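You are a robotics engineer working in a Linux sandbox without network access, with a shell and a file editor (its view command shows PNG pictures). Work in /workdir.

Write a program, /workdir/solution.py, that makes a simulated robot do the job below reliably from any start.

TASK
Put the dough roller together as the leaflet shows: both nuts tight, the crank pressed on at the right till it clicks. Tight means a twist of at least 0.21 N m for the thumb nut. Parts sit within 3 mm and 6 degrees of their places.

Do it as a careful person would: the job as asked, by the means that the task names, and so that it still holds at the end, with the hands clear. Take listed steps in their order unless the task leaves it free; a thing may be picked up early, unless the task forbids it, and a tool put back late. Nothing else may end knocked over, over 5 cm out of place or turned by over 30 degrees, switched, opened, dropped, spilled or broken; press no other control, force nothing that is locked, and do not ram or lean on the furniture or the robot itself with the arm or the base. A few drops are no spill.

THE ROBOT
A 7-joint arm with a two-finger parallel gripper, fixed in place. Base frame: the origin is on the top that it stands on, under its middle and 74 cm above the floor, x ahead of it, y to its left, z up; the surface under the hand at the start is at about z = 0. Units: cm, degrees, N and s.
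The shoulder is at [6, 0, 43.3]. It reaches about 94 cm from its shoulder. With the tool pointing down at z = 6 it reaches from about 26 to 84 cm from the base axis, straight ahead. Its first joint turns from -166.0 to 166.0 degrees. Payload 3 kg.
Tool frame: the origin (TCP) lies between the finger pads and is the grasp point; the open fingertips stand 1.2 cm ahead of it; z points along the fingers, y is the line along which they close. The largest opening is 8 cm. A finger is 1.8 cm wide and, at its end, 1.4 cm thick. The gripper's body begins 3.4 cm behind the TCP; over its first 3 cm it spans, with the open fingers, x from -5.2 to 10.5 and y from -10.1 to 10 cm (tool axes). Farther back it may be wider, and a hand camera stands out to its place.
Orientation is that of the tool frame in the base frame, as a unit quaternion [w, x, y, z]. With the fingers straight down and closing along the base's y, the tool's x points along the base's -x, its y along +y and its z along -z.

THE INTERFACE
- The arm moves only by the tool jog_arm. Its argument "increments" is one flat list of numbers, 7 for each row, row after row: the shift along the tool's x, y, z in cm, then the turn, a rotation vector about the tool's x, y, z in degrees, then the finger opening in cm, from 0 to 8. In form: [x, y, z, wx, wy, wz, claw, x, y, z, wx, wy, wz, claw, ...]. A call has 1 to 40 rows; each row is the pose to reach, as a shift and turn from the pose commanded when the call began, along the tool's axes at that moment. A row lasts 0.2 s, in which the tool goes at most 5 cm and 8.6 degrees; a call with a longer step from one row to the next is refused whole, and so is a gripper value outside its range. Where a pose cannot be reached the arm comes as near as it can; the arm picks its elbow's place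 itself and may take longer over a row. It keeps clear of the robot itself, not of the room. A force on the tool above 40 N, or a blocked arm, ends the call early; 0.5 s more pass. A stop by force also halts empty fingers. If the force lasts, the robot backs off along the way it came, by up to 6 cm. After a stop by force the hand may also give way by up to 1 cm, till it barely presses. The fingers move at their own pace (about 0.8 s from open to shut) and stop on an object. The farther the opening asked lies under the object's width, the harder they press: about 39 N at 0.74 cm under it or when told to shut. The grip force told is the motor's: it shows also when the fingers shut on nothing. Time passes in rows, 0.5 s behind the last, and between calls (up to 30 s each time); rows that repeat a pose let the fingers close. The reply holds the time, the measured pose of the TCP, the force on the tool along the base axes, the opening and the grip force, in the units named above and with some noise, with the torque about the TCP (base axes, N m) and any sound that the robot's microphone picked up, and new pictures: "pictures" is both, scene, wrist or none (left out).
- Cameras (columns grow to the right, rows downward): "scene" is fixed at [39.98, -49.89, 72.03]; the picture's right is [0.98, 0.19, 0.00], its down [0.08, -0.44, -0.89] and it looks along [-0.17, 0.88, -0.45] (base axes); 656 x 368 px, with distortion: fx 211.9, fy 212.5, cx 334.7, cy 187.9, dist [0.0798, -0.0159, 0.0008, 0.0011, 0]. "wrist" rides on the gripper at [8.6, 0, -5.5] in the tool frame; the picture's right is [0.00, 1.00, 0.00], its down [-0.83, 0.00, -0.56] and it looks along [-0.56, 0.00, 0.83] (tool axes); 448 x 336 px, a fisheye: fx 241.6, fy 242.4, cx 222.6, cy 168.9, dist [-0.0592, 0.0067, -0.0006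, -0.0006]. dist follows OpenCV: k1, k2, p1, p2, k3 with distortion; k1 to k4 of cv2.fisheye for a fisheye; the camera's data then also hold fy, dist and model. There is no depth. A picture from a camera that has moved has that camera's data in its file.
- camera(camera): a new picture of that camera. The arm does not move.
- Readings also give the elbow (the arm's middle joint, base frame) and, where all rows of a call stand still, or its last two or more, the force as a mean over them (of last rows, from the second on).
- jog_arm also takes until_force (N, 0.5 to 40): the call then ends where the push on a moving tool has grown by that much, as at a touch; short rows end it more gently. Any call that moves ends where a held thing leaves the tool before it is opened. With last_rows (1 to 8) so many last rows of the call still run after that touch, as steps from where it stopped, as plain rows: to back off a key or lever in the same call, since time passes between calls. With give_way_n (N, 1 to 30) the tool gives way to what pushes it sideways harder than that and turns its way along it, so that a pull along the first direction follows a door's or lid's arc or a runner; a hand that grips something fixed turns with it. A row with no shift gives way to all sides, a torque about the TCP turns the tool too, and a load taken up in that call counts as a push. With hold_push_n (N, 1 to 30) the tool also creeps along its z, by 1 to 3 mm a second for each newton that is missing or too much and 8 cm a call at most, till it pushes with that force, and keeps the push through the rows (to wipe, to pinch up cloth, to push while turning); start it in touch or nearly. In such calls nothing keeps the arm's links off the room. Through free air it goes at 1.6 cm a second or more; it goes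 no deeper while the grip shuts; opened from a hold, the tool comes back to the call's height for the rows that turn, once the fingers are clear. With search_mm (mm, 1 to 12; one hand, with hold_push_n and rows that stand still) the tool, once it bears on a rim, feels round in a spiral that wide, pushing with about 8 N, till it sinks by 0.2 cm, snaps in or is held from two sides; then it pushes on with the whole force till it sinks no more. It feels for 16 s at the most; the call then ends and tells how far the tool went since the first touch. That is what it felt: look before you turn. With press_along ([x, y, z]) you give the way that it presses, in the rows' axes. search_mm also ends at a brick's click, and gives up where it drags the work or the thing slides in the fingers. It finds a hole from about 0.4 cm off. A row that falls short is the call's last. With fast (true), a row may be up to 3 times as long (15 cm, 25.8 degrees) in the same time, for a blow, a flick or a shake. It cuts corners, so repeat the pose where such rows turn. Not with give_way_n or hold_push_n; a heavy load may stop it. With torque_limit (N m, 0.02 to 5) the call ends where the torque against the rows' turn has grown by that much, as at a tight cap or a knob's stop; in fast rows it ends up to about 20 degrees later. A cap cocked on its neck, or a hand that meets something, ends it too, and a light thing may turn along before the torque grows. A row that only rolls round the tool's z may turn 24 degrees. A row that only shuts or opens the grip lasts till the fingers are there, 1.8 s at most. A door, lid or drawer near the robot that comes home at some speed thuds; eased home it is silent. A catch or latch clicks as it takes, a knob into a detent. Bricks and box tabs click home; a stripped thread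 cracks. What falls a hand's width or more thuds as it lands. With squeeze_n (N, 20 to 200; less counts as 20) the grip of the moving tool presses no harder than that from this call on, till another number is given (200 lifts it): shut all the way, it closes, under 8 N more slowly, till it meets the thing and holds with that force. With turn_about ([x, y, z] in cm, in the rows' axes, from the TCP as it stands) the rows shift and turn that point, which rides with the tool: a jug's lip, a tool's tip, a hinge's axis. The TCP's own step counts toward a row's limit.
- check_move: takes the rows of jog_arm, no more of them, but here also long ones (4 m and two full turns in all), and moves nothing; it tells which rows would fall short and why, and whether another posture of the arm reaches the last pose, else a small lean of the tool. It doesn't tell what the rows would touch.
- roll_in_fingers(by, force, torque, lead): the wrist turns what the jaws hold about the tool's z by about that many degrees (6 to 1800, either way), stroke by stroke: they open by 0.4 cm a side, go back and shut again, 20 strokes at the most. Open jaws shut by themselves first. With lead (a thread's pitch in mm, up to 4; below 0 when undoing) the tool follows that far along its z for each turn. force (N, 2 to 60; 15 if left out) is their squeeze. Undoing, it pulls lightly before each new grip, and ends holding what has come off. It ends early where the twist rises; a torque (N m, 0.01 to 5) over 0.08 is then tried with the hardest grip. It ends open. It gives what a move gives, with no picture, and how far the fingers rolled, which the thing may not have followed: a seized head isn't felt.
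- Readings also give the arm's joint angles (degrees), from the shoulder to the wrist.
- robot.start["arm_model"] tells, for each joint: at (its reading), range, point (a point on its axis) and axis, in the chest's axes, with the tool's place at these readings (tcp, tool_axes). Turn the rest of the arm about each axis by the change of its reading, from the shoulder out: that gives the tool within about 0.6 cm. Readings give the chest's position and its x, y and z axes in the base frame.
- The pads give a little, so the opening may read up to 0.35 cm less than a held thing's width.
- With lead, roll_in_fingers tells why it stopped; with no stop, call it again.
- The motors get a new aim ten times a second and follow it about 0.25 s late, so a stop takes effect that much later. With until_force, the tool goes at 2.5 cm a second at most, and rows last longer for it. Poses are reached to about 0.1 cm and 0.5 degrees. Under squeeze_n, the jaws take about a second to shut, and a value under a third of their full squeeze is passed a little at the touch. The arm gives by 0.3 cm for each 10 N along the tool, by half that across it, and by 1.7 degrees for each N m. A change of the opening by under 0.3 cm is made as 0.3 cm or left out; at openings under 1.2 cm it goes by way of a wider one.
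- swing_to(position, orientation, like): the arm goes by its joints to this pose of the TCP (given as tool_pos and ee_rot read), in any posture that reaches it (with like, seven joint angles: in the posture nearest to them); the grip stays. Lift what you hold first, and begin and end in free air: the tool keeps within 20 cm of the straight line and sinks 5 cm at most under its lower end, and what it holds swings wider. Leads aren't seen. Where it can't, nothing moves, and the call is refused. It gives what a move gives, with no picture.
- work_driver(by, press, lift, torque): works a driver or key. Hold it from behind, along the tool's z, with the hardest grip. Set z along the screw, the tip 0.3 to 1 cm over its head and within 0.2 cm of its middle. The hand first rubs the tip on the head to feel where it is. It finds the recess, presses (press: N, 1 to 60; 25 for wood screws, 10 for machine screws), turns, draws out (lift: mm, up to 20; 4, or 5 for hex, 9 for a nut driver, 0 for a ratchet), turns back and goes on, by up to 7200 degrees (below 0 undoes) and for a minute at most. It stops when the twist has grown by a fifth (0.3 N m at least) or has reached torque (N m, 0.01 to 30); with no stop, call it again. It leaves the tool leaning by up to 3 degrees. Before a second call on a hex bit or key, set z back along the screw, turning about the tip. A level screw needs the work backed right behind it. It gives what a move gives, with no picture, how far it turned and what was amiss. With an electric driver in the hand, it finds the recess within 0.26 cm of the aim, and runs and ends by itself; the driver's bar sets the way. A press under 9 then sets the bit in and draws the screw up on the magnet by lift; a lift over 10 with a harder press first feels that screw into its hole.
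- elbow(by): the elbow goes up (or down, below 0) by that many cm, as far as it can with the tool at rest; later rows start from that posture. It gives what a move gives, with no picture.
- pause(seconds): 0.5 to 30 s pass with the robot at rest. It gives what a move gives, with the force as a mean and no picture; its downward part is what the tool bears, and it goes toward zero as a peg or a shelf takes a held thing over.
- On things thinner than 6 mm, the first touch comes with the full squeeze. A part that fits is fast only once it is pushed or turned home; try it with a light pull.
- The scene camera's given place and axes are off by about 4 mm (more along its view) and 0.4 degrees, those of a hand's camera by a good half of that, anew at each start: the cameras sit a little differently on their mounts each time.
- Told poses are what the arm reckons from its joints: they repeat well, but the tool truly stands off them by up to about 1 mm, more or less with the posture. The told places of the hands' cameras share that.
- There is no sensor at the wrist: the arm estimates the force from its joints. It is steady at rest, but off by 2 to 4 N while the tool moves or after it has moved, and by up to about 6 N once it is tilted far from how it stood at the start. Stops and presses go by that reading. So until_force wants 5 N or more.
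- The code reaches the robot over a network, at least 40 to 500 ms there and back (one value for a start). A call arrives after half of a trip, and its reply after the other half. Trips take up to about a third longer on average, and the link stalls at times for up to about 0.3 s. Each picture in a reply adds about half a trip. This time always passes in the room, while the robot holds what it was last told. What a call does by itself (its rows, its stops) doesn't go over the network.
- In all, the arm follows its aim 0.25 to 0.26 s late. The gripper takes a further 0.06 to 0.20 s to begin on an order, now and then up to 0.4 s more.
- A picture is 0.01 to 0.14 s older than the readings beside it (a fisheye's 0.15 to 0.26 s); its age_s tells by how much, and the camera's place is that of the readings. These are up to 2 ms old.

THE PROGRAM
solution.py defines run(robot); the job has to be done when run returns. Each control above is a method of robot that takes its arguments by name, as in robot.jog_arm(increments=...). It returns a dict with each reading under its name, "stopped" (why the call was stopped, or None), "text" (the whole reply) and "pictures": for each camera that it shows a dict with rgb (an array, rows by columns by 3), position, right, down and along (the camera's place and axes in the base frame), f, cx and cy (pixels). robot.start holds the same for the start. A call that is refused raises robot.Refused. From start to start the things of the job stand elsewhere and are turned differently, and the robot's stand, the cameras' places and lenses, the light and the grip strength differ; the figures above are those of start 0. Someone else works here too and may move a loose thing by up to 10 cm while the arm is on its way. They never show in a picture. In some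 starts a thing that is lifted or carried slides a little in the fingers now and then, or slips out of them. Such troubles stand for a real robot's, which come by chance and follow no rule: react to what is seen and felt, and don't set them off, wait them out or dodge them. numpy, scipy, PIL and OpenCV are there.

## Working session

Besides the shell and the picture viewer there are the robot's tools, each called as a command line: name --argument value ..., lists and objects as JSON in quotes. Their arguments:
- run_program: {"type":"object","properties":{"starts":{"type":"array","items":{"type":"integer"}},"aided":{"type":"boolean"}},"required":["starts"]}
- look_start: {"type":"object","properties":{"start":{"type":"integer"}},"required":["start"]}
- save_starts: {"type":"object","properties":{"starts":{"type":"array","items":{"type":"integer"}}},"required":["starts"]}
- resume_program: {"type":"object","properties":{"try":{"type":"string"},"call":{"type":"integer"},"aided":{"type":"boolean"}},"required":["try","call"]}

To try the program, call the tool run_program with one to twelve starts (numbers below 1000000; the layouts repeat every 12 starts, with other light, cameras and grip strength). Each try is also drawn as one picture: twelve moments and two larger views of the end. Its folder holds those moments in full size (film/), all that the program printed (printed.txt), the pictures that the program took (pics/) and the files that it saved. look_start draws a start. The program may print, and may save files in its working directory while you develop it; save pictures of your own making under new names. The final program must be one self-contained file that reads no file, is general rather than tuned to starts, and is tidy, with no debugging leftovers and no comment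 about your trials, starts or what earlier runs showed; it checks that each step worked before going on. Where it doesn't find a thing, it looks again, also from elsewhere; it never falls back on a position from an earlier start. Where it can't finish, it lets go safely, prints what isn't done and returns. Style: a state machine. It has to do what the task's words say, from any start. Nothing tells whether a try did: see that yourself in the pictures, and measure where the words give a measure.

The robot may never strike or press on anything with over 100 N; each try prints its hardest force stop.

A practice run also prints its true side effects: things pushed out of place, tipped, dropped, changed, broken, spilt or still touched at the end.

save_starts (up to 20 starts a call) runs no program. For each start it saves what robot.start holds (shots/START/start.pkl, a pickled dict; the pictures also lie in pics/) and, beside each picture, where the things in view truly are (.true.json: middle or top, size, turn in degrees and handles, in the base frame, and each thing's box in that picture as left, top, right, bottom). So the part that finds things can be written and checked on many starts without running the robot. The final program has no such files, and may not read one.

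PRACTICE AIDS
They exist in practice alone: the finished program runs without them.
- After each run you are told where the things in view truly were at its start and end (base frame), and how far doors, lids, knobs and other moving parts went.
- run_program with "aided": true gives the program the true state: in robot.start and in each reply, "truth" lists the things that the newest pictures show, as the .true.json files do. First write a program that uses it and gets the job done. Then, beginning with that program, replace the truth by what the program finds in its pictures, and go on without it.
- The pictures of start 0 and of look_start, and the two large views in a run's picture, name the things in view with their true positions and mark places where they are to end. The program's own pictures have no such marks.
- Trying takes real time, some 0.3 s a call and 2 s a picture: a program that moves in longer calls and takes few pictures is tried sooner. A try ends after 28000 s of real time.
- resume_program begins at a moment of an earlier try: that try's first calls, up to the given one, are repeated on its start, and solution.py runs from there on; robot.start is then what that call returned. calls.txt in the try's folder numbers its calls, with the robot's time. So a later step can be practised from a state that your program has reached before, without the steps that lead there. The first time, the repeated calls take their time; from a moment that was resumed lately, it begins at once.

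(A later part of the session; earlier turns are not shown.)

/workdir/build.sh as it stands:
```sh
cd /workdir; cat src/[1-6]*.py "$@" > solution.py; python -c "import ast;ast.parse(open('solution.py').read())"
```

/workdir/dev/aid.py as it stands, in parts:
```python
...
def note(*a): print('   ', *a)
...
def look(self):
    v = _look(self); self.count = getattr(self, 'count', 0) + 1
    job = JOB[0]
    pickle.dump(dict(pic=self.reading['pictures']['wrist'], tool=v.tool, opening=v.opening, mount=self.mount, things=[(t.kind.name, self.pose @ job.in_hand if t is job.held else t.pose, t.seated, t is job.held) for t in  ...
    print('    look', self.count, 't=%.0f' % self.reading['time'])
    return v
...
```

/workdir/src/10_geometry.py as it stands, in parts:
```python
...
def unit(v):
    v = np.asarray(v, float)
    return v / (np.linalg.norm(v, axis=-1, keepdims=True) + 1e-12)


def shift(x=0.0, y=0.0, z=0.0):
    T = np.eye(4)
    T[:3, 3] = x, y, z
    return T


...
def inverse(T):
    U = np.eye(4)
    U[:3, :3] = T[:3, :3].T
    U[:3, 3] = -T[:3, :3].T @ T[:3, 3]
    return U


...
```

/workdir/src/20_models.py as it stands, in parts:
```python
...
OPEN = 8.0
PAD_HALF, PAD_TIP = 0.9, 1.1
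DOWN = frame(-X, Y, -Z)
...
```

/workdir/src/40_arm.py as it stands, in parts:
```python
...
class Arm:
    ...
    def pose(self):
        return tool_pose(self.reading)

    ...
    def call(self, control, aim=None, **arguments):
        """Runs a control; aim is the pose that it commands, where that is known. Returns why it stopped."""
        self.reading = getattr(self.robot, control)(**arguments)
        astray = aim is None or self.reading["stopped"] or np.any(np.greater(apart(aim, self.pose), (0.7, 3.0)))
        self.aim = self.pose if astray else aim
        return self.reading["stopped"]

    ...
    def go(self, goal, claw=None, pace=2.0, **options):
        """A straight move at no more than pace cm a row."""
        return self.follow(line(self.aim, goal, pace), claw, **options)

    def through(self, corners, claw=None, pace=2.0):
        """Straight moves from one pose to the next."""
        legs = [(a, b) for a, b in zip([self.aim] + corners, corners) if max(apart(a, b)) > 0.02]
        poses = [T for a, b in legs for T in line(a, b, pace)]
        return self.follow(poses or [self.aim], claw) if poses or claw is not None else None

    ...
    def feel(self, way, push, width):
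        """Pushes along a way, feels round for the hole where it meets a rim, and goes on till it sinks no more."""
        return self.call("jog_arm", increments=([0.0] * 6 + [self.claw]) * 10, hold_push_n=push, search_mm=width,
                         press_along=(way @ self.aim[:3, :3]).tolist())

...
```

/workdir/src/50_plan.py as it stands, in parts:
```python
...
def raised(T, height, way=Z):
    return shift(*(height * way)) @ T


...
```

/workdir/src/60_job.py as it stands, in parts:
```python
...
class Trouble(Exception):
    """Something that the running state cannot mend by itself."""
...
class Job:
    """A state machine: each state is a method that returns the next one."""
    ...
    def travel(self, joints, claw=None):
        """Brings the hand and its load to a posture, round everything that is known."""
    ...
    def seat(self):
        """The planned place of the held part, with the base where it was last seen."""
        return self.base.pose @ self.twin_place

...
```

```bash
cd /workdir && cat src/50_plan.py
```

```text
# ---------------------------------------------------------------- planning grips and ways

HOVER = 7.0
TILTS = (0, -12, 12, -22, 22, -32, 32, -43, 43)
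PAD_CORNERS = grid((-PAD_HALF, PAD_HALF), (0,), (-0.8, PAD_TIP))


def raised(T, height, way=Z):
    return shift(*(height * way)) @ T


def lean(tool):
    """Degrees between the fingers and straight down."""
    return np.degrees(np.arccos(np.clip(-tool[2, 2], -1, 1)))


class Room:
    """The things as a cloud of points, to measure how close the hand and its load come to them."""

    def __init__(self, things):
        self.cloud = np.hstack([apply(t.pose, t.kind.skin).T for t in things]).astype(np.float32, order="C")

    def gaps(self, shape, poses, enough):
        """The distance of a shape from the things at each of these poses, up to enough."""
        poses = np.asarray(poses)
        R, t = poses[:, :3, :3], poses[:, :3, 3:]
        centres = R @ np.transpose([s.centre for s in shape.solids]) + t
        halves = np.abs(R) @ np.transpose([s.half for s in shape.solids]) + enough
        lows, highs = np.float32((centres - halves).min(0).T), np.float32((centres + halves).max(0).T)
        cloud, gaps = within(self.cloud, lows.min(0), highs.max(0)), np.full(len(poses), float(enough))
        for solid, low, high in zip(shape.solids, lows, highs):
            near = within(cloud, low, high)
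            if near.size:
                local = R.transpose(0, 2, 1) @ (near - t)
                index, column = np.nonzero(
                    (np.abs(local - solid.centre[:, None]) < solid.half[:, None] + enough).all(1))
                np.minimum.at(gaps, index, solid.distance(local[index, :, column]))
        return gaps

    def gap(self, shape, poses, enough):
        return self.gaps(shape, poses, enough).min()

    def arm_gap(self, kinematics, joints):
        """The same for the wrist and the forearm, taken as a row of balls."""
        tool, points, _ = kinematics.forward(joints)
        balls = [(apply(tool, (0, 0, -20)), 6.0), (points[5], 8.5)]
        balls += [(points[5] + share * (points[3] - points[5]), 8.0) for share in (0.25, 0.5)]
        return min(min(np.sqrt(((self.cloud - np.float32(c)[:, None]) ** 2).sum(0).min()), c[2]) - r
                   for c, r in balls)


def within(cloud, low, high):
    return cloud[:, ((cloud > low[:, None]) & (cloud < high[:, None])).all(0)]


def height_of(shape, T):
    """The height of a posed shape's lowest corner over the table."""
    return min(apply(T, s.centre)[2] - np.abs(T[2, :3]) @ s.half for s in shape.solids)


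class Grip:
    """The tool's pose in the frame of a part, and the part's width there."""

    def __init__(self, pose, width, cost):
        self.pose, self.width, self.cost = pose, width, cost


def grips_for(kind, *poses):
    """The grips from above that keep the pads off the table, with the part lying in each of these poses."""
    for point, axis, width, cost in kind.pinches:
        first = unit(np.cross(axis, X if abs(axis[2]) > 0.5 else Z))
        for sign, quarter, tilt in itertools.product((-1, 1), range(4), TILTS):
            along = apply(turn(axis, 90 * quarter + tilt), first)
            pose = frame(np.cross(sign * axis, along), sign * axis, along, point)
            tools = [T @ pose for T in poses]
            if max(map(lean, tools)) > 50 or max(abs(T[2, 1]) for T in tools) > 0.3:
                continue
            back = max(0, *[(0.2 - apply(T, PAD_CORNERS)[:, 2].min()) / -T[2, 2] for T in tools])
            if back < 1.0:
                yield Grip(pose @ shift(z=-round(back, 1)), width, cost + 0.5 * back + lean(tools[0]) / 60)


class Stop:
    """A checked way of the hand to a part's pose.

    The hand waits at the shift out from it, in the posture joints. claw is the opening to come or go with,
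    and short is how far before the pose the hand has to let go."""

    def __init__(self, pose, out, joints, claw, cost, short=0.0):
        self.pose, self.out, self.joints, self.claw, self.cost, self.short = pose, out, joints, claw, cost, short


class Plan:
    def __init__(self, thing, grip, take, leave, final):
        self.thing, self.grip, self.take, self.leave, self.final = thing, grip, take, leave, final
        self.cost = grip.cost + take.cost + leave.cost


class Planner:
    """Chooses how to take one thing and where to leave it."""

    def __init__(self, kinematics, things, thing):
        self.kinematics, self.thing, self.kind = kinematics, thing, thing.kind
        self.room = Room([t for t in things if t is not thing])
        self.known = {}

    def reach(self, low, high):
        """The joints at the high pose and a cost, if the arm gets from there straight to the low one."""
        joints = self.kinematics.solve(high)
        lower = None if joints is None else self.kinematics.track(low, joints)
        if lower is None or min(self.room.arm_gap(self.kinematics, q) for q in (joints, lower)) < 0.5:
            return None, np.inf
        both = np.array([joints, lower])
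        slack = np.minimum(both - self.kinematics.low, self.kinematics.high - both).min(0)
        return joints, np.maximum(1 - slack / (10, 10, 10, 12, 10, 8, 25), 0).sum() * 2

    def on_table(self, pose, grip):
        """The stop for taking or leaving the part where it rests at this pose."""
        tool = pose @ grip.pose
        itself = Room([Thing(self.kind, pose)])
        if itself.gap(hand_shape(grip.width + 0.3, True), [tool], 0.1) < 0.1:
            return None
        for out, height in ((Z, HOVER), (-tool[:3, 2], HOVER), (-tool[:3, 2], HOVER / 2)):
            way = [raised(tool, h, out) for h in steps(0, height, 1.2)]
            for extra, penalty in ((1.8, 0.0), (1.0, 0.5)):
                claw = min(grip.width + extra, OPEN)
                hand = hand_shape(claw, True)
                gap = min(self.room.gap(hand, way, 1.2), itself.gap(hand, way, 0.4) * 3)
                if gap > 0.35 and height_of(hand, tool) > 0.1:
                    break
            else:
                return None
            joints, cost = self.reach(tool, way[-1])
            if joints is not None:
                return Stop(pose, out * height, joints, claw, cost + penalty + 1.2 - gap + (HOVER - height) / 7)
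        return None

    def in_place(self, step, base, grip):
        """The best stop for putting the part in its place with this grip."""
        key = tuple(np.round(grip.pose, 2).ravel())
            poses = [base @ step.place @ twin for twin in self.kind.twins]
            stops = [self._in_place(step, pose, base[:3, :3] @ step.way, grip) for pose in poses
                     if lean(pose @ grip.pose) < (1 if self.kind is NUT else 50)]
            self.known[key] = min(filter(None, stops), key=lambda s: s.cost, default=None)

    def _in_place(self, step, pose, way, grip):
        tool, claw = pose @ grip.pose, min(grip.width + 0.6, OPEN)
        hand = hand_shape(claw, True)
        heights = np.r_[0, 0.3, 0.6, 0.75, steps(1.2, step.guided + 1.0, 0.8)]
        gaps = np.minimum.accumulate(self.room.gaps(hand, [raised(tool, h, way) for h in heights], 1.0)[::-1])[::-1]
        most = 0 if self.kind in (NUT, CRANK) else min(step.guided - 0.2, 5.5)
        costs = np.interp(gaps, (0.08, 0.3, 1.0), (3.0, 0.5, 0.0)) + np.interp(heights, (0, 1, 6), (0, 1.2, 4))
        costs[(gaps < 0.08) | (heights > most)] = np.inf
        short = heights[costs.argmin()]
        if np.isinf(costs.min()) or height_of(hand, tool) < 0.3:
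            return None
        joints, cost = self.reach(raised(tool, short, way), raised(tool, heights[-1], way))
        cost += costs.min() + abs(tool[2, 1])
        return None if joints is None else Stop(pose, heights[-1] * way, joints, claw, cost, short)

    def direct(self, step, base, pose, bound=np.inf):
        """The best plan that brings the part from this pose to its place in one grip."""
        best = None
        for grip in sorted(grips_for(self.kind, pose), key=lambda g: g.cost):
            if grip.cost >= bound:
                break
            leave = self.in_place(step, base, grip)
            take = leave and grip.cost + leave.cost < bound and self.on_table(pose, grip)
            if take and grip.cost + leave.cost + take.cost < bound:
                best = Plan(self.thing, grip, take, leave, True)
                bound = best.cost
        return best

    def across(self, pose):
        """The best plan that lays the part down at this pose."""
        best, bound = None, np.inf
        for grip in sorted(grips_for(self.kind, self.thing.pose, pose), key=lambda g: g.cost):
            key = ("take", *np.round(grip.pose, 2).ravel())
            if grip.cost >= bound:
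                break
                self.known[key] = self.on_table(self.thing.pose, grip)
            leave = self.known[key] and self.on_table(pose, grip)
            if leave and grip.cost + leave.cost + self.known[key].cost < bound:
                best = Plan(self.thing, grip, self.known[key], leave, False)
                bound = best.cost
        return best

    def staged(self, step, base, spots):
        """A plan that lays the part down where it can be taken for its place, or else nearer to upright."""
        up = self.thing.pose[2, :3]
        rests = [T @ twin for T in self.kind.rests[self.kind.spin is X:] for twin in self.kind.twins[:2]
                 if abs((T @ twin)[2, :3] @ T[2, :3]) > 0.99 or T[2, 2] < 0.5]
        rests = [T for T in rests if T[2, :3] @ up > -0.5 and (T[2, 2] > 0.99 or T[2, 2] > up[2] + 0.5)]
        for rest in sorted(rests, key=lambda T: -T[2, 2]):
            for spot in spots:
                plans = []
                for yaw in (0, 180, 90, 270, 45, 135, 225, 315):
                    pose = shift(*spot) @ turn(Z, heading(spot) + yaw) @ rest @ shift(
                        *(-self.kind.shape.centre * (1 - np.abs(rest[2, :3]))))
                    if self.room.gap(self.kind.shape, [pose], 1.5) < 1.5:
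                        continue
                    onward = self.direct(step, base, pose) if rest[2, 2] > 0.99 else None
                    plan = (onward or rest[2, 2] < 0.99) and self.across(pose)
                    if plan:
                        plans.append((plan.cost + (onward.cost if onward else 0), yaw, plan))
                        if len(plans) == 3:
                            break
                if plans:
                    return min(plans)[2]
        return None


def route(kinematics, room, start, goal, hand, load=None):
    """A way between two postures: straight legs up, a swing, and straight legs down. None if there is none.

    load is the shape in the hand with its pose in the tool frame."""
    def free(tools, margin, floor):
        bodies = [(hand, tools)] + ([(load[0], [T @ load[1] for T in tools])] if load else [])
        return all(room.gap(shape, poses, margin) >= margin and min(height_of(shape, T) for T in poses) > floor
                   for shape, poses in bodies)

    def climb(joints, level):
        low = kinematics.forward(joints)[0]
        rise = max(level - low[2, 3], 0)
        inward = unit(low[:3, 3] * (1, 1, 0)) * np.sign(55 - np.hypot(*low[:2, 3]))
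        for aside, early in ((0, 0), (4, 0), (8, 0), (3, 1), (14, 0), (6, 1)):
            legs = [raised(low, aside, inward)] * early + [raised(raised(low, aside, inward), rise)]
            high = kinematics.track(legs[-1], joints)
            tools = [T for a, b in zip([low] + legs, legs) for T in line(a, b, 1.0)]
            if high is not None and free(tools, 0.12, -1.0) and free(tools[-1:], 1.5, 1.5):
                return legs, high
        return None

    for level in (0, 12, 17, 22, 28, 35):
        up, down = climb(start, level), climb(goal, level)
        if up and down:
            ends = [kinematics.forward(q)[0] for q in (up[1], down[1])]
            count = int(max(apart(*ends)[0] / 2, np.abs(down[1] - up[1]).max() / 6)) + 2
            postures = np.linspace(up[1], down[1], count)
            if (all(room.arm_gap(kinematics, q) > 0.5 for q in postures[::2])
                    and all(free([kinematics.forward(q)[0] for q in postures[k:k + 4]], 1.5, 1.5)
                            for k in range(0, count, 4))):
                return up[0], down[1], down[0][-2::-1] + [kinematics.forward(goal)[0]]
    return None
```

```bash
cd /workdir && cat src/60_job.py dev/aid.py dev/aid2.py dev/x1.py dev/draw.py tmp/show.py tmp/plan.py
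```

```text
# ---------------------------------------------------------------- the job

class Trouble(Exception):
    """Something that the running state cannot mend by itself."""


LYING = np.array([0.3, 0.3, 0.03, 0.05, 0.05, 4.0])
STANDING_FAST = np.array([0.1, 0.1, 0.1, 0.06, 0.06, 0.2])
PINCHED = np.array([0.2, 0.12, 0.15, 0.4, 2.0, 0.5])


class Job:
    """A state machine: each state is a method that returns the next one."""

    def __init__(self, robot):
        self.arm = Arm(robot)
        self.kinematics = self.arm.kinematics
        self.things = [Thing(STAND, np.eye(4))]
        self.steps = leaflet_steps()
        self.base = self.step = self.plan = self.held = self.in_hand = None
        self.spots = []
        self.tries = 0

    def run(self):
        state = self.survey
        while state:
            state = state()

    # ---- helpers

    def others(self, *left_out):
        return [t for t in self.things if t not in left_out and t is not self.held]

    def bodies(self, *left_out):
        bodies = [t.body for t in self.others(*left_out)]
        if self.held and self.held not in left_out:
            bodies.append((self.held.kind.shape, self.arm.pose @ self.in_hand))
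        return bodies

    def travel(self, joints, claw=None):
        """Brings the hand and its load to a posture, round everything that is known."""
        arm = self.arm
        load = self.held and (self.held.kind.shape, self.in_hand)
        opening = round(arm.width, 1) if self.held or claw is None else max(claw, round(arm.width, 1))
        way = route(self.kinematics, Room(self.others()), arm.joints, joints, hand_shape(opening, True), load)
        if way is None:
            raise Trouble("no free way")
        up, across, down = way
        stopped = arm.through(up) or arm.swing(across) or arm.through(down, claw)
        if stopped:
            raise Trouble(stopped)

    def locate(self, thing, view):
        """Fits a lying thing near its last known pose; tells whether it is there."""
        scene = [thing.body], [view], self.bodies(thing), shift(*thing.middle)
        fit = refine(*scene, LYING, search(*scene, {0: (0.6, 0.1), 1: (0.6, 0.1), 5: (4, 2)}))
        log("locate", thing.kind.name, fit)
        if fit.support > 0.5:
            thing.pose = fit.move @ thing.pose
        return fit.support > 0.5

    def locate_base(self, view):
        built = [t for t in self.things if t.seated or t is self.base]
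        firm = [t for t in built if t.kind in (BASE, BLOCK, TOP, BAR)]
        fit = refine([t.body for t in firm], [view], self.bodies(*firm), self.base.pose @ shift(z=8), STANDING_FAST)
        log("base", "", fit)
        if fit.support > 0.4:
            for thing in built:
                thing.pose = fit.move @ thing.pose
        return fit.support > 0.4

    def locate_held(self, view):
        pose = view.tool @ self.in_hand
        fit = refine([(self.held.kind.shape, pose)], [view], self.bodies(self.held), view.tool, PINCHED)
        log("held", self.held.kind.name, fit)
        if fit.support > 0.4:
            self.in_hand = inverse(view.tool) @ fit.move @ pose
        return fit.support > 0.4

    # ---- states

    def choose(self):
        """Takes up the first open step of the leaflet and plans it."""
        self.step = next((s for s in self.steps if s.thing is None), None)
        if self.step is None:
            return self.park
        loose = [t for t in self.things if t.kind is self.step.kind and not t.seated]
        planners = [Planner(self.kinematics, self.things, t) for t in loose]
        self.plan = None
        for planner in planners:
            bound = self.plan.cost if self.plan else np.inf
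            self.plan = planner.direct(self.step, self.base.pose, planner.thing.pose, bound) or self.plan
        for planner in planners:
            self.plan = self.plan or planner.staged(self.step, self.base.pose, self.spots)
        if self.plan is None:
            raise Trouble("no grip")
        log_plan(self.step, self.plan)
        return self.approach

    def approach(self):
        thing, take = self.plan.thing, self.plan.take
        self.travel(take.joints, take.claw)
        if not self.locate(thing, self.arm.look()):
            raise Trouble("not there")
        return self.grasp

    def grasp(self):
        arm, thing, grip, take = self.arm, self.plan.thing, self.plan.grip, self.plan.take
        tool = thing.pose @ grip.pose
        if arm.through([shift(*take.out * 0.4) @ tool], pace=1.0) or arm.go(tool, pace=0.4, until_force=8):
            raise Trouble("touched")
        arm.grip(0.0)
        note("width", arm.width, grip.width, arm.reading["finger_force"])
        if not -0.45 < arm.width - grip.width < 0.2:
            raise Trouble("not gripped")
        self.held, self.in_hand = thing, inverse(grip.pose)
        arm.go(raised(tool, 2.0, unit(take.out)), pace=0.5)
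        self.travel(self.plan.leave.joints)
        return self.align if self.plan.final else self.lay_down

    def lay_down(self):
        arm, leave = self.arm, self.plan.leave
        self.locate_held(arm.look())
        tool = leave.pose @ inverse(self.in_hand)
        arm.through([shift(*leave.out * 0.2) @ tool], pace=1.0)
        arm.go(raised(tool, 0.05), pace=0.2, until_force=6)
        self.let_go(leave.claw)
        arm.go(shift(*leave.out) @ tool, pace=1.0)
        self.locate(self.plan.thing, arm.look())
        return self.choose

    def let_go(self, claw):
        self.held.pose = self.arm.pose @ self.in_hand
        self.held = None
        self.arm.grip(claw)

    def seat(self):
        """The planned place of the held part, with the base where it was last seen."""
        return self.base.pose @ self.twin_place

    def align(self):
        arm, step, leave = self.arm, self.step, self.plan.leave
        self.twin_place = inverse(self.base.pose) @ leave.pose
        view = arm.look()
        self.locate_base(view)
        self.locate_held(view)
        return self.press if step.kind is CRANK else self.screw if step.kind is NUT else self.insert

    def insert(self):
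        arm, step, leave = self.arm, self.step, self.plan.leave
        tool = self.seat() @ inverse(self.in_hand)
        arm.go(raised(tool, step.guided + 0.4), pace=0.5)
        for _ in range(4):
            left = arm.aim[2, 3] - tool[2, 3] - leave.short
            stopped = arm.go(raised(arm.aim, 0.08 - left), pace=0.25, until_force=8)
            left = arm.pose[2, 3] - tool[2, 3] - leave.short
            note("insert", bool(stopped), arm.pose[:3, 3] - tool[:3, 3], arm.force)
            if left < 0.25:
                break
            arm.feel(-Z, 10, 4)
            note("felt", arm.reading["stopped"], arm.pose[:3, 3] - tool[:3, 3], arm.force, arm.reading.get("the tool went since the first touch"))
        else:
            raise Trouble("blocked")
        self.let_go(leave.claw)
        arm.go(shift(*leave.out) @ tool, pace=1.0)
        return self.verify

    def verify(self):
        thing = self.plan.thing
        thing.pose = self.seat()
        fit = refine([thing.body], [self.arm.look()], self.bodies(thing), thing.pose, [0.1, 0.1, 0.2, 1, 1, 1])
        log("verify", thing.kind.name, fit)
        thing.seated, self.step.thing = True, thing
        return self.choose

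    def screw(self):
        return None

    def press(self):
        return None

    def park(self):
        return None


def run(robot):
    Job(robot).run()


# ---- dev only
import pickle
np.set_printoptions(precision=2, suppress=True, linewidth=200)
def note(*a): print('   ', *a)
def log(what, name, fit): print('   ', what, name, 'sup %.2f seen %.0f' % (fit.support, fit.seen), fit.step)
def log_plan(st, p):
    t = p.thing
    print(st.name, 'fin' if p.final else 'STG', 'r%.0f' % np.hypot(*t.middle[:2]), 'w', p.grip.width, p.grip.pose[:3, 3], 'lean %.0f cam%+d' % (lean(t.pose @ p.grip.pose), np.sign((t.pose @ p.grip.pose)[2, 0].round(2))), 'short', p.leave.short, 'cost %.1f %.1f %.1f' % (p.grip.cost, p.take.cost, p.leave.cost))
_look = Arm.look
def look(self):
    v = _look(self); self.count = getattr(self, 'count', 0) + 1
    job = JOB[0]
    pickle.dump(dict(pic=self.reading['pictures']['wrist'], tool=v.tool, opening=v.opening, mount=self.mount, things=[(t.kind.name, self.pose @ job.in_hand if t is job.held else t.pose, t.seated, t is job.held) for t in job.things], truth=self.reading.get('truth')), open('v%03d.pkl' % self.count, 'wb'))
    print('    look', self.count, 't=%.0f' % self.reading['time'])
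    return v
Arm.look = look
JOB = []
KINDS = {k.name: k for k in (BASE, BLOCK, PLAIN, DRIVE, SHELF, TOP, BAR, NUT, CRANK, REST, LEAFLET, STAND)}
class P(pickle.Pickler):
    def persistent_id(self, o):
        if isinstance(o, Kind): return o.name
        if o is ROBOT[0]: return 'robot'
        if isinstance(o, type) and o.__name__ in globals() and globals()[o.__name__] is o and o.__module__.startswith('<'): return 'class ' + o.__name__
class U(pickle.Unpickler):
    def persistent_load(self, n): return ROBOT[0] if n == 'robot' else globals()[n[6:]] if n.startswith('class ') else KINDS[n]
ROBOT = []
RESUME = None
def run(robot):
    import glob, os
    ROBOT.append(robot)
    if robot.start['time'] > 0:
        start = os.getcwd().split('_')[-1]
        f = sorted(glob.glob('/workdir/runs/*_%s/s_%.1f_*.pkl' % (start, robot.start['time'])), key=os.path.getmtime)
        f = [x for x in f if os.path.dirname(x) == os.path.dirname(f[-1])][0]
        print('resuming', f)
        job = U(open(f, 'rb')).load(); state = getattr(job, RESUME or f.split('_', 3)[-1][:-4].split('-')[1])
    else:
        job = Job(robot); state = job.survey
    JOB.append(job)
    n = 0
    while state:
        n += 1
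        P(open('s_%.1f_%03d-%s.pkl' % (job.arm.reading['time'], n, state.__name__), 'wb')).dump(job)
        state = job.advance(state) if hasattr(job, 'advance') else state()
def planar(x,y,yaw,z=0): return shift(x,y,z)@turn(Z,yaw)
KN={'roller base':BASE,'bearing block':BLOCK,'plain roller':PLAIN,'drive roller':DRIVE,'dough shelf':SHELF,'top block':TOP,'tie bar':BAR,'thumb nut':NUT,'roller crank':CRANK}
LEAF={0:(43.2,43.5,4),5:(59.8,33.9,7),11:(49.9,32.2,2),9:(7.5,60.8,46)}
def survey(self):
    for t in self.arm.robot.start['truth']:
        n=t['name']; x,y,z=t['centre']; a=t['yaw']
        if n=='plain roller': T=planar(x,y,a+90,2.33)
        elif n=='drive roller': T=planar(x,y,a+90,2.33)@shift(-1.0)
        elif n=='roller crank': T=planar(x,y,a-90,1.1)@shift(-2.46,-2.75)
        else: T=planar(x,y,a)
        if n in KN: self.things.append(Thing(KN[n],T))
    self.base=[t for t in self.things if t.kind is BASE][0]
    c=self.base.middle
    L=min([(43.2,43.5,4),(59.8,33.9,7),(7.5,60.8,46),(61,-13,-45)],key=lambda l:abs(np.hypot(l[0]-c[0],l[1]-c[1])-30)+abs(wrap(l[2]-heading(self.base.pose[:,0])))/20)
    self.things.append(Thing(LEAFLET,planar(*L)@shift(0,-10.3,0)@turn(X,54)))
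    self.spots=sorted([t.middle*(1,1,0) for t in self.things if t.kind in (BLOCK,TOP)],key=lambda s:abs(np.linalg.norm(s)-60))
    views=[]
    az=heading(c)
    for dx,dy,z,tilt,yaw in ((0,0,28,20,0),(6,-6,22,0,70),(4,-3,22,0,-80),(8,-2,22,-15,170),(3,0,20,43,0)):
        q=self.kinematics.solve(shift(c[0],c[1],z)@turn(Z,az)@shift(dx,dy)@turn(Y,tilt)@turn(Z,yaw)@DOWN)
        if q is not None:
            self.travel(q); views.append(self.arm.look())
    fit=[t for t in self.things if t.kind in (BASE,BLOCK,TOP)]
    self.arm.mount,poses=calibrate(views,[t.body for t in fit],np.eye(4))
    note('mount',as_step(self.arm.mount))
    for t,T in zip(fit,poses): note(t.kind.name,as_step(inverse(t.pose)@T)); t.pose=T
    return self.choose
Job.survey=survey
def probe(self):
    arm, thing, grip, take = self.arm, self.plan.thing, self.plan.grip, self.plan.take
    tool = thing.pose @ grip.pose
    arm.go(raised(tool,1)); f0=arm.force
    for z in (1.4,1.3,1.2,1.1,1.0):
        s=arm.go(raised(tool,z-tool[2,3]),pace=.2); note(z,arm.pose[2,3],arm.force-f0,s,arm.reading['torque'])
    arm.go(raised(tool,1))
    s=arm.go(raised(tool,-.5),pace=.1,until_force=6); note(arm.pose[2,3],arm.force-f0,s)
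    for z in (1.5,1.4,1.3):
        s=arm.go(raised(tool,z-tool[2,3]),pace=.3); arm.grip(0); note('z',arm.pose[2,3],'w',arm.width,arm.force,s,arm.reading['stopped'])
        arm.grip(4);  note('open',arm.reading['stopped'])
Job.probe=probe
RESUME='probe'
import pickle
def q2T(p,q):
    T=shift(*p); T[:3,:3]=Rotation.from_quat([q[1],q[2],q[3],q[0]]).as_matrix(); return T
def loadview(f,mount=None,opening=8.):
    p=pickle.load(open(f,'rb')); return View(p,q2T(p['tool_pos'],p['ee_rot']),opening,mount)
def planar(x,y,yaw,z=0): return shift(x,y,z)@turn(Z,yaw)
def draw(view,bodies,sc=3,focus=None,pad=12,size=None):
    im=view.rgb[...,::-1]
    im=(255*np.clip(im/np.percentile(im,99),0,1)**.75).astype(np.uint8)
    es=[Edges(view,s,T,bodies[:i]+bodies[i+1:],2) for i,(s,T) in enumerate(bodies)]
    x0=y0=0
    if focus is not None and len(es[focus].pixels):
        px=es[focus].pixels; x0,y0=np.maximum(px.min(0)-pad,0).astype(int); x1,y1=(px.max(0)+pad).astype(int); im=im[y0:y1,x0:x1]
    if size: sc=min(size[0]/im.shape[1],size[1]/im.shape[0])
    im=cv2.resize(im,None,fx=sc,fy=sc,interpolation=cv2.INTER_CUBIC)
    for e in es:
        for p,c in zip(e.pixels,e.contrast):
            cv2.circle(im,(int(((p[0]-x0+.5)*sc-.5)*16),int(((p[1]-y0+.5)*sc-.5)*16)),14,(0,255,0) if c else (255,0,255),-1,cv2.LINE_AA,4)
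    return im
def tile(ims,n):
    h=max(i.shape[0] for i in ims); w=max(i.shape[1] for i in ims)
    ims=[cv2.copyMakeBorder(i,0,h-i.shape[0],0,w-i.shape[1],0) for i in ims]
    while len(ims)%n: ims.append(np.zeros_like(ims[0]))
    return np.vstack([np.hstack(ims[i:i+n]) for i in range(0,len(ims),n)])
def survey(i):
    import glob
    d=pickle.load(open(sorted(glob.glob(f'runs/00[89]_start{i}/survey.pkl'))[0],'rb'))
    vs=[View(p,q2T(p['tool_pos'],p['ee_rot']),8.) for p in d['views']]
    return d,vs
def truth_bodies(things):
    out=[]
    for t in things:
        n=t['name']; x,y,z=t['centre']; a=t['yaw']
        if n=='plain roller': T=planar(x,y,a+90,2.33)
        elif n=='drive roller': T=planar(x,y,a+90,2.33)@shift(-1.0)
        elif n=='roller crank': T=planar(x,y,a-90,1.09)@shift(-2.46,-2.75)
        else: T=planar(x,y,a)
        out.append((n,T))
    return out
LEAF={0:(43.2,43.5,4),3:(60.5,-13,-49),4:(61.4,-10,-43),5:(59.8,33.9,7),7:(65,-19.5,-36),8:(61,-11,-48),9:(7.5,60.8,46),10:(61.6,-13.8,-43),11:(49.9,32.2,2),1:(62,-15,-45),2:(62,-13,-45),6:(62,-12,-45)}
KN={'roller base':BASE,'bearing block':BLOCK,'plain roller':PLAIN,'drive roller':DRIVE,'dough shelf':SHELF,'top block':TOP,'tie bar':BAR,'thumb nut':NUT,'roller crank':CRANK,'roller rest':REST,'roller leaflet':LEAFLET}
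def truth_things(things,layout=None):
    out=[Thing(KN[n],T) for n,T in truth_bodies(things) if n!='roller leaflet']
    if layout is not None: out.append(Thing(LEAFLET,planar(*LEAF[layout])@shift(0,-10.3,0)@turn(X,54)))
    return out
KINDS={k.name:k for k in (BASE,BLOCK,PLAIN,DRIVE,SHELF,TOP,BAR,NUT,CRANK,REST,LEAFLET,STAND)}
def loadv(run,n,mount=None):
    d=pickle.load(open(f'runs/{run}/v{n:03d}.pkl','rb'))
    v=View(d['pic'],d['tool'],d['opening'],d['mount'] if mount is None else mount)
    th=[]
    for name,T,seated,held in d['things']:
        t=Thing(KINDS[name],T); t.seated=seated; t.held=held; th.append(t)
    return v,th,d
import glob,sys
for f in sorted(glob.glob('src/[1-5]*.py')): exec(open(f).read())
exec(open('dev/draw.py').read())
run=sys.argv[1]; sc=float(sys.argv[2]); n=int(sys.argv[3]); ims=[]
for a in sys.argv[4:]:
    v,th,d=loadv(run,int(a.rstrip('r')))
    ims.append(draw(v,[] if a.endswith('r') else [t.body for t in th if t.kind is not STAND],sc))
cv2.imwrite('tmp/a.png',tile(ims,n))
import glob,sys,time,json
for f in sorted(glob.glob('src/[1-5]*.py')): exec(open(f).read())
exec(open('dev/draw.py').read())
np.set_printoptions(precision=1,suppress=True,linewidth=170)
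for i in map(int,sys.argv[1:]):
    d,vs=survey(i); K=Kinematics(d['start'])
    things=truth_things(json.load(open(f'shots/{i}/pics/000_scene.true.json'))['things'],i)+[Thing(STAND,np.eye(4))]
    base=[t for t in things if t.kind is BASE][0]
    spots0=[t.middle*(1,1,0) for t in things if t.kind in (BLOCK,TOP)]
    q=np.array(d['start']['joint angles'])
    print('LAYOUT',i)
    for st in leaflet_steps():
        t0=time.time()
        cands=[t for t in things if t.kind is st.kind and not t.seated]
        for hop in range(3):
            best=None
            for t in cands:
                p=Planner(K,things,t).direct(st,base.pose,t.pose,best.cost if best else np.inf)
                best=p or best
            if best is None:
                spots=sorted(spots0,key=lambda s:abs(np.linalg.norm(s)-60))
                best=Planner(K,things,cands[0]).staged(st,base.pose,spots)
            if best is None: print('   ',st.name,'NO PLAN'); break
            p=best; t=p.thing
            r1=route(K,Room(things),q,p.take.joints,hand_shape(p.take.claw,True))
            q1=K.track(raised(t.pose@p.grip.pose,2,unit(p.take.out)),p.take.joints)
            r2=route(K,Room([x for x in things if x is not t]),q1,p.leave.joints,hand_shape(p.grip.width,True),(t.kind.shape,inverse(p.grip.pose)))
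            print('   %-26s'%st.name,'fin' if p.final else 'STG','r%.0f'%np.hypot(*t.middle[:2]),'w',p.grip.width,p.grip.pose[:3,3],'lean %.0f cam%+d'%(lean(t.pose@p.grip.pose),np.sign((t.pose@p.grip.pose)[2,0].round(2))),'short',p.leave.short,'cost %.1f %.1f %.1f'%(p.grip.cost,p.take.cost,p.leave.cost),'z',[r and round(r[0][-1][2,3]) for r in (r1,r2)],'t%.1f'%(time.time()-t0))
            t.pose=p.leave.pose; q=p.leave.joints
            if p.final: t.seated=True; break
            cands=[t]
```

View /workdir/start0/pics/000_scene.png

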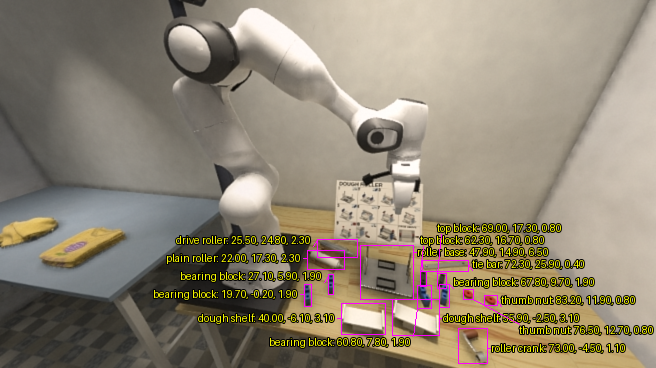

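```bash
cd /workdir && ls runs && sed -n 195,215p runs/013_start0/calls.txt | cut -c1-220; cat runs/014_start0/printed.txt | tail -20; ls runs/013_start0 | grep '^s_' | tail -22
```

```text
002_start1
003_start0
004_start0
005_start0
006_start0
007_start0
008_start0
008_start1
009_start10
009_start11
009_start2
009_start3
009_start4
009_start5
009_start6
009_start7
009_start8
009_start9
010_start0
011_start0
012_start0
013_start0
014_start0
015_start0
195 397.3 s jog_arm
196 402.5 s jog_arm
197 403.4 s jog_arm
198 404.8 s jog_arm
199 406.7 s jog_arm
200 407.7 s jog_arm
201 408.9 s jog_arm
202 411.7 s swing_to
203 413.5 s jog_arm
204 414.4 s jog_arm
205 416.4 s jog_arm
206 418.7 s jog_arm
207 420.3 s jog_arm
208 421.9 s jog_arm
209 422.9 s jog_arm
210 425.4 s swing_to
211 426.9 s jog_arm
212 427.9 s jog_arm
213 429.2 s jog_arm
214 432.4 s jog_arm
215 433.9 s jog_arm
resuming /workdir/runs/013_start0/s_414.4_064-grasp.pkl
    1.4 1.44 [0.7 0.7 0. ]
    1.3 1.31 [ 0.7  0.1 -0.1]
    1.2 1.3 [ 0.2 -0.1  2.1]
    1.1 1.3 [-1.7 -1.2  5.2]
    z 1.31 w 2.14 [-0.3 -2.4  3.3]
    0.3 None 2.14 [ 0.3  0.3 -2.1]
    1 None 2.22 [ 0.2 -1.1 -1.3]
    3 stopped in row 1: the held thing left the tool; the commanded pose is now the measured one 0.0 [ 0.  -0.8 -0.9]
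    z 1.3 w 3.84 [ 0.4 -1.3  1.7]
    0.3 None 2.14 [ 1.  -0.7 -0.8]
    1 None 2.14 [-0.6 -1.3 -2.8]
    3 None 2.14 [-0.6  1.1 -3.3]
    z 1.3 w 2.14 [-0.4 -1.6  0.1]
    0.3 None 2.14 [-0.3 -0.3 -1.2]
    1 None 2.14 [ 1.3 -0.3 -0.7]
    3 None 2.14 [-0.2 -1.  -0.9]
s_392.0_059-align.pkl
s_392.9_060-insert.pkl
s_406.7_061-verify.pkl
s_407.7_062-choose.pkl
s_407.7_063-approach.pkl
s_414.4_064-grasp.pkl
s_426.9_065-align.pkl
s_427.9_066-insert.pkl
s_435.5_067-verify.pkl
s_436.4_068-choose.pkl
s_436.4_069-approach.pkl
s_444.2_070-grasp.pkl
s_459.0_071-align.pkl
s_460.0_072-screw.pkl
s_54.7_005-align.pkl
s_55.6_006-insert.pkl
s_73.2_007-verify.pkl
s_74.2_008-choose.pkl
s_74.2_009-approach.pkl
s_82.4_010-grasp.pkl
s_95.2_011-align.pkl
s_96.2_012-insert.pkl
```

```bash
cd /workdir && sed -i 's/PAD_HALF, PAD_TIP = 0.9, 1.1/PAD_HALF, PAD_TIP = 0.9, 1.2/' src/20_models.py && sed -i 's/(0.2 - apply(T, PAD_CORNERS)/(0.25 - apply(T, PAD_CORNERS)/' src/50_plan.py && cat > dev/x2.py <<'EOF'
def grasp(self):
    arm, thing, grip, take = self.arm, self.plan.thing, self.plan.grip, self.plan.take
    tool = thing.pose @ grip.pose
    tool = raised(tool, max(0, 1.45 - tool[2,3]))
    if arm.through([shift(*take.out * 0.4) @ tool], pace=1.0) or arm.go(tool, pace=0.4, until_force=8):
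        raise Trouble("touched")
    arm.grip(0.0)
    note("width", arm.width, grip.width, arm.reading["finger_force"])
    s = arm.go(raised(tool, 2.0, unit(take.out)), pace=0.5)
    if s:
        note(s, arm.reading['text'])
        arm.go(shift(*take.out) @ tool, claw=take.claw, pace=1.0)
        return self.approach
    self.held, self.in_hand = thing, inverse(thing.pose) @ tool
    self.in_hand = inverse(self.in_hand)
    self.travel(self.plan.leave.joints)
    return self.align if self.plan.final else self.lay_down
Job.grasp = grasp
def screw(self):
    note('at nut', self.arm.reading['text'])
    return None
Job.screw = screw
EOF
sh build.sh dev/aid.py dev/aid2.py dev/x2.py
```

```text
(no output)
```

resume_program --try "013_start0" --call 204 --aided true

```text
start 0: the program crashed; ended at 415 s after 0 calls; force stops 0; side effects: none; picture: runs/016_start0/film.png
truly, at the start (base frame, cm): roller base middle [47.9, 14.9, 6.5], turned -3.0 degrees; bearing block middle [27.1, 5.9, 1.9], turned 10.0 degrees; bearing block middle [19.7, -0.2, 1.9], turned 22.0 degrees; bearing block middle [60.8, 7.8, 1.9], turned 12.0 degrees; bearing block middle [67.8, 9.7, 1.9], turned -18.0 degrees; plain roller middle [22.0, 17.3, 2.3], turned 72.0 degrees; drive roller middle [25.5, 24.8, 2.3], turned -108.0 degrees; dough shelf middle [40.0, -6.1, 3.1], turned 0.0 degrees; top block middle [62.3, 16.7, 0.8], turned -10.0 degrees; dough shelf middle [55.9, -2.5, 3.1], turned -13.0 degrees; top block middle [69.0, 17.3, 0.8], turned -22.0 degrees; tie bar middle [72.3, 25.9, 0.4], turned 18.0 degrees; thumb nut middle [83.2, 11.9, 0.8], turned -1.0 degrees; thumb nut middle [76.5, 12.7, 0.8], turned 16.0 degrees; roller crank middle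 [73.0, -4.5, 1.1], turned 115.0 degrees
truly, at the end (base frame, cm): roller base middle [47.9, 14.9, 6.5], turned -3.0 degrees; bearing block middle [56.0, 14.6, 6.9], turned -3.0 degrees; bearing block middle [39.7, 15.3, 6.9], turned -3.0 degrees; bearing block middle [39.8, 15.3, 3.2], turned -3.0 degrees; bearing block middle [56.0, 14.5, 3.2], turned 177.0 degrees; plain roller middle [47.9, 14.9, 4.4], turned -93.0 degrees; drive roller middle [48.8, 14.8, 8.1], turned 88.0 degrees; dough shelf middle [47.7, 10.2, 4.5], turned -3.0 degrees; top block middle [39.8, 15.4, 9.6], turned -3.0 degrees; dough shelf middle [48.2, 19.6, 4.5], turned -3.0 degrees; top block middle [56.0, 14.5, 9.6], turned -3.0 degrees; tie bar middle [72.3, 25.9, 0.4], turned 18.0 degrees; thumb nut middle [83.2, 11.9, 0.8], turned -1.0 degrees; thumb nut middle [76.5, 12.7, 0.8], turned 16.0 degrees; roller crank middle [73.0, -4.5, 1.1], turned 115.0 degrees; roller leaflet middle [43.2, 43.5, 13.3], turned 4.0 degrees
resuming /workdir/runs/015_start0/s_414.4_001-probe.pkl
Traceback (most recent call last):
  File "solution.py", line 1271, in run
    job = U(open(f, 'rb')).load(); state = getattr(job, RESUME or f.split('_', 3)[-1][:-4].split('-')[1])
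                                           ~~~~~~~^^^^^^^^^^^^^^^^^^^^^^^^^^^^^^^^^^^^^^^^^^^^^^^^^^^^^^^
AttributeError: 'Job' object has no attribute 'probe'
```

```bash
cd /workdir && rm -f runs/01[456]_start0/s_*.pkl; sh build.sh dev/aid.py dev/aid2.py dev/x2.py
```

```text
(no output)
```

resume_program --try "013_start0" --call 204 --aided true

```text
start 0: the program ran to its end; ended at 466 s after 27 calls; force stops 0; side effects: roller nut1 is still touched; picture: runs/017_start0/film.png
truly, at the start (base frame, cm): roller base middle [47.9, 14.9, 6.5], turned -3.0 degrees; bearing block middle [27.1, 5.9, 1.9], turned 10.0 degrees; bearing block middle [19.7, -0.2, 1.9], turned 22.0 degrees; bearing block middle [60.8, 7.8, 1.9], turned 12.0 degrees; bearing block middle [67.8, 9.7, 1.9], turned -18.0 degrees; plain roller middle [22.0, 17.3, 2.3], turned 72.0 degrees; drive roller middle [25.5, 24.8, 2.3], turned -108.0 degrees; dough shelf middle [40.0, -6.1, 3.1], turned 0.0 degrees; top block middle [62.3, 16.7, 0.8], turned -10.0 degrees; dough shelf middle [55.9, -2.5, 3.1], turned -13.0 degrees; top block middle [69.0, 17.3, 0.8], turned -22.0 degrees; tie bar middle [72.3, 25.9, 0.4], turned 18.0 degrees; thumb nut middle [83.2, 11.9, 0.8], turned -1.0 degrees; thumb nut middle [76.5, 12.7, 0.8], turned 16.0 degrees; roller crank middle [73.0, -4.5, 1.1], turned 115.0 degrees
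truly, at the end (base frame, cm): roller base middle [47.9, 14.9, 6.5], turned -3.0 degrees; bearing block middle [56.0, 14.6, 6.9], turned -3.0 degrees; bearing block middle [39.7, 15.3, 6.9], turned -3.0 degrees; bearing block middle [39.8, 15.3, 3.2], turned -3.0 degrees; bearing block middle [56.0, 14.5, 3.2], turned 177.0 degrees; plain roller middle [47.9, 14.9, 4.4], turned -93.0 degrees; drive roller middle [48.8, 14.8, 8.1], turned 88.0 degrees; dough shelf middle [47.7, 10.2, 4.5], turned -3.0 degrees; top block middle [39.8, 15.4, 9.6], turned -3.0 degrees; dough shelf middle [48.2, 19.6, 4.5], turned -3.0 degrees; top block middle [56.0, 14.5, 9.6], turned -3.0 degrees; tie bar middle [48.0, 16.9, 10.8], turned -3.0 degrees; thumb nut middle [83.2, 11.9, 0.8], turned -1.0 degrees; thumb nut middle [56.1, 16.3, 14.9], turned -119.0 degrees; roller crank middle [73.0, -4.5, 1.1], turned 115.0 degrees; roller leaflet middle [43.2, 43.5, 13.3], turned 4.0 degrees
resuming /workdir/runs/013_start0/s_414.4_064-grasp.pkl
    width 2.12 2.2 39.4
    look 37 t=428
    base  sup 0.65 seen 99 [ 0.08 -0.05 -0.02  0.    0.01  0.05]
    held tie bar sup 0.75 seen 71 [-0.05  0.12 -0.   -0.02 -0.47 -0.06]
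    insert True [ 0.03 -0.01  0.78] [ 0.5 -0.8  1.4]
    felt stopped in row 10: it sank and bears again, or is held from two sides; the commanded pose is now the measured one [-0.11  0.01 -0.04] [-0.3 -0.2  1.2] [-0.14, 0.03, -0.81]
    insert False [-0.12  0.02  0.01] [ 0.4 -0.3 -0.7]
    look 38 t=442
    verify tie bar sup 0.82 seen 116 [-0.05  0.01 -0.1  -0.02  0.6   0.02]
right thumb nut fin r78 w 2.92 [-0.   0.   1.5] lean 0 cam+0 short 0.0 cost 0.2 0.0 0.2
    look 39 t=450
    locate thumb nut sup 0.85 seen 57 [-0.01 -0.07  0.    0.    0.   -4.  ]
    width 2.92 2.92 39.1
    look 40 t=466
    base  sup 0.81 seen 168 [-0.07  0.05  0.03 -0.   -0.   -0.03]
    held thumb nut sup 0.89 seen 38 [ 0.06 -0.09 -0.15 -0.   -0.56  0.  ]
    at nut time: 465.6
tool_pos: [56.14, 16.32, 15.6]
ee_rot: [0.0, 0.024, 1.0, -0.001]
force: [0.5, 0.1, -0.7]
mean force: [0.61, 0.01, -0.62]
torque: [0.02, 0.13, -0.01]
grip_width: 2.92
finger_force: 39.3
joint angles: [19.5, 25.6, -1.3, 131.0, 1.3, 23.5, 19.9]
elbow: [25.91, 6.88, 68.21]
joints allow a turn about the tool's z of: [140.0, -270.0]
chest position: [0.0, -0.01, 43.3]
chest axes: [[1.0, 0.0, 0.0], [0.0, 1.0, 0.0], [0.0, 0.0, 1.0]]
```

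```bash
cd /workdir && tail -3 runs/017_start0/calls.txt; cat > dev/x3.py <<'EOF'
def tz(self):
    for t in self.arm.reading.get('truth') or []:
        if t['name']=='thumb nut' and t['centre'][2]>5: note('TRUTH', t)
def screw(self):
    arm = self.arm
    tool = self.seat() @ inverse(self.in_hand)
    note('tool seat', tool[:3,3])
    arm.go(raised(tool, 2.2), pace=0.5)
    s = arm.go(raised(tool, 0.5), pace=0.15, until_force=6)
    note(s, arm.pose[:3,3]-tool[:3,3], arm.force)
    arm.look(); tz(self)
    arm.feel(-Z, 8, 3)
    note(arm.reading['text'])
    arm.look(); tz(self)
    for k in range(2):
        arm.call('roll_in_fingers', by=360, lead=1.25, torque=0.3)
        note(arm.reading['text'], {k:v for k,v in arm.reading.items() if k not in ('text','pictures','truth')})
        arm.claw=arm.width
        arm.look(); tz(self)
    return None
Job.screw = screw
EOF
sh build.sh dev/aid.py dev/aid2.py dev/x2.py dev/x3.py
```

```text
229 463.7 s swing_to
230 464.6 s jog_arm
231 465.6 s jog_arm
```

resume_program --try "017_start0" --call 231 --aided true

```text
start 0: the program ran to its end; ended at 539 s after 9 calls; force stops 0; side effects: none; picture: runs/018_start0/film.png
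truly, at the start (base frame, cm): roller base middle [47.9, 14.9, 6.5], turned -3.0 degrees; bearing block middle [27.1, 5.9, 1.9], turned 10.0 degrees; bearing block middle [19.7, -0.2, 1.9], turned 22.0 degrees; bearing block middle [60.8, 7.8, 1.9], turned 12.0 degrees; bearing block middle [67.8, 9.7, 1.9], turned -18.0 degrees; plain roller middle [22.0, 17.3, 2.3], turned 72.0 degrees; drive roller middle [25.5, 24.8, 2.3], turned -108.0 degrees; dough shelf middle [40.0, -6.1, 3.1], turned 0.0 degrees; top block middle [62.3, 16.7, 0.8], turned -10.0 degrees; dough shelf middle [55.9, -2.5, 3.1], turned -13.0 degrees; top block middle [69.0, 17.3, 0.8], turned -22.0 degrees; tie bar middle [72.3, 25.9, 0.4], turned 18.0 degrees; thumb nut middle [83.2, 11.9, 0.8], turned -1.0 degrees; thumb nut middle [76.5, 12.7, 0.8], turned 16.0 degrees; roller crank middle [73.0, -4.5, 1.1], turned 115.0 degrees
truly, at the end (base frame, cm): roller base middle [47.9, 14.9, 6.5], turned -3.0 degrees; bearing block middle [56.0, 14.6, 6.9], turned -3.0 degrees; bearing block middle [39.7, 15.3, 6.9], turned -3.0 degrees; bearing block middle [39.8, 15.3, 3.2], turned -3.0 degrees; bearing block middle [56.0, 14.5, 3.2], turned 177.0 degrees; plain roller middle [47.9, 14.9, 4.4], turned -93.0 degrees; drive roller middle [48.8, 14.8, 8.1], turned 88.0 degrees; dough shelf middle [47.7, 10.2, 4.5], turned -3.0 degrees; top block middle [39.8, 15.4, 9.6], turned -3.0 degrees; dough shelf middle [48.2, 19.6, 4.5], turned -3.0 degrees; top block middle [56.0, 14.5, 9.6], turned -3.0 degrees; tie bar middle [48.0, 16.9, 10.8], turned -3.0 degrees; thumb nut middle [83.2, 11.9, 0.8], turned -1.0 degrees; thumb nut middle [56.1, 16.4, 12.5], turned -119.0 degrees; roller crank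 middle [73.0, -4.5, 1.1], turned 115.0 degrees; roller leaflet middle [43.2, 43.5, 13.3], turned 4.0 degrees
: [-0.01, 0.0, 0.0]
chest position: [0.0, -0.01, 43.3]
chest axes: [[1.0, 0.0, 0.0], [0.0, 1.0, 0.0], [0.0, 0.0, 1.0]]
stopped in row 10: it sank and bears again, or is held from two sides; the commanded pose is now the measured one
    look 42 t=478
    TRUTH {'name': 'thumb nut', 'centre': [56.1, 16.4, 12.7], 'size': [3.0, 3.0, 1.6], 'yaw': -119.0, 'tilt': 0, 'foot_top_z': [11.9, 13.5]}
    time: 506.6
tool_pos: [56.13, 16.43, 13.28]
ee_rot: [0.0, 0.029, 1.0, -0.002]
force: [0.4, -0.2, -0.3]
mean force: [0.19, 0.07, -0.36]
torque: [0.01, 0.1, 0.06]
grip_width: 4.54
finger_force: 0.0
joint angles: [19.3, 29.1, -1.0, 130.0, 0.9, 21.0, 21.0]
elbow: [27.3, 7.3, 66.91]
chest position: [0.0, -0.01, 43.3]
chest axes: [[1.0, 0.0, 0.0], [0.0, 1.0, 0.0], [0.0, 0.0, 1.0]]
fingers rolled: 360.0
strokes: 4 {'stopped': None, 'time': 506.6, 'tool_pos': [56.13, 16.43, 13.28], 'ee_rot': [0.0, 0.029, 1.0, -0.002], 'force': [0.4, -0.2, -0.3], 'mean force': [0.19, 0.07, -0.36], 'torque': [0.01, 0.1, 0.06], 'grip_width': 4.54, 'finger_force': 0.0, 'joint angles': [19.3, 29.1, -1.0, 130.0, 0.9, 21.0, 21.0], 'elbow': [27.3, 7.3, 66.91], 'chest position': [0.0, -0.01, 43.3], 'chest axes': [[1.0, 0.0, 0.0], [0.0, 1.0, 0.0], [0.0, 0.0, 1.0]], 'fingers rolled': 360.0, 'strokes': 4}
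    look 43 t=508
    TRUTH {'name': 'thumb nut', 'centre': [56.1, 16.5, 12.6], 'size': [3.0, 3.0, 1.6], 'yaw': -119.0, 'tilt': 0, 'foot_top_z': [11.8, 13.4]}
    time: 538.0
tool_pos: [56.18, 16.45, 13.19]
ee_rot: [0.002, 0.028, 1.0, -0.004]
force: [-0.9, -0.3, -0.7]
mean force: [-0.8, -0.23, -0.74]
torque: [-0.05, 0.07, -0.06]
grip_width: 4.54
finger_force: 0.1
joint angles: [19.7, 29.3, -1.3, 130.0, 0.5, 20.7, 21.3]
elbow: [27.42, 7.39, 66.81]
chest position: [0.0, -0.01, 43.3]
chest axes: [[1.0, 0.0, 0.0], [0.0, 1.0, 0.0], [0.0, 0.0, 1.0]]
fingers rolled: 360.0
strokes: 4 {'stopped': None, 'time': 538.0, 'tool_pos': [56.18, 16.45, 13.19], 'ee_rot': [0.002, 0.028, 1.0, -0.004], 'force': [-0.9, -0.3, -0.7], 'mean force': [-0.8, -0.23, -0.74], 'torque': [-0.05, 0.07, -0.06], 'grip_width': 4.54, 'finger_force': 0.1, 'joint angles': [19.7, 29.3, -1.3, 130.0, 0.5, 20.7, 21.3], 'elbow': [27.42, 7.39, 66.81], 'chest position': [0.0, -0.01, 43.3], 'chest axes': [[1.0, 0.0, 0.0], [0.0, 1.0, 0.0], [0.0, 0.0, 1.0]], 'fingers rolled': 360.0, 'strokes': 4}
    look 44 t=539
    TRUTH {'name': 'thumb nut', 'centre': [56.1, 16.4, 12.5], 'size': [3.0, 3.0, 1.6], 'yaw': -119.0, 'tilt': 0, 'foot_top_z': [11.7, 13.3]}
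```

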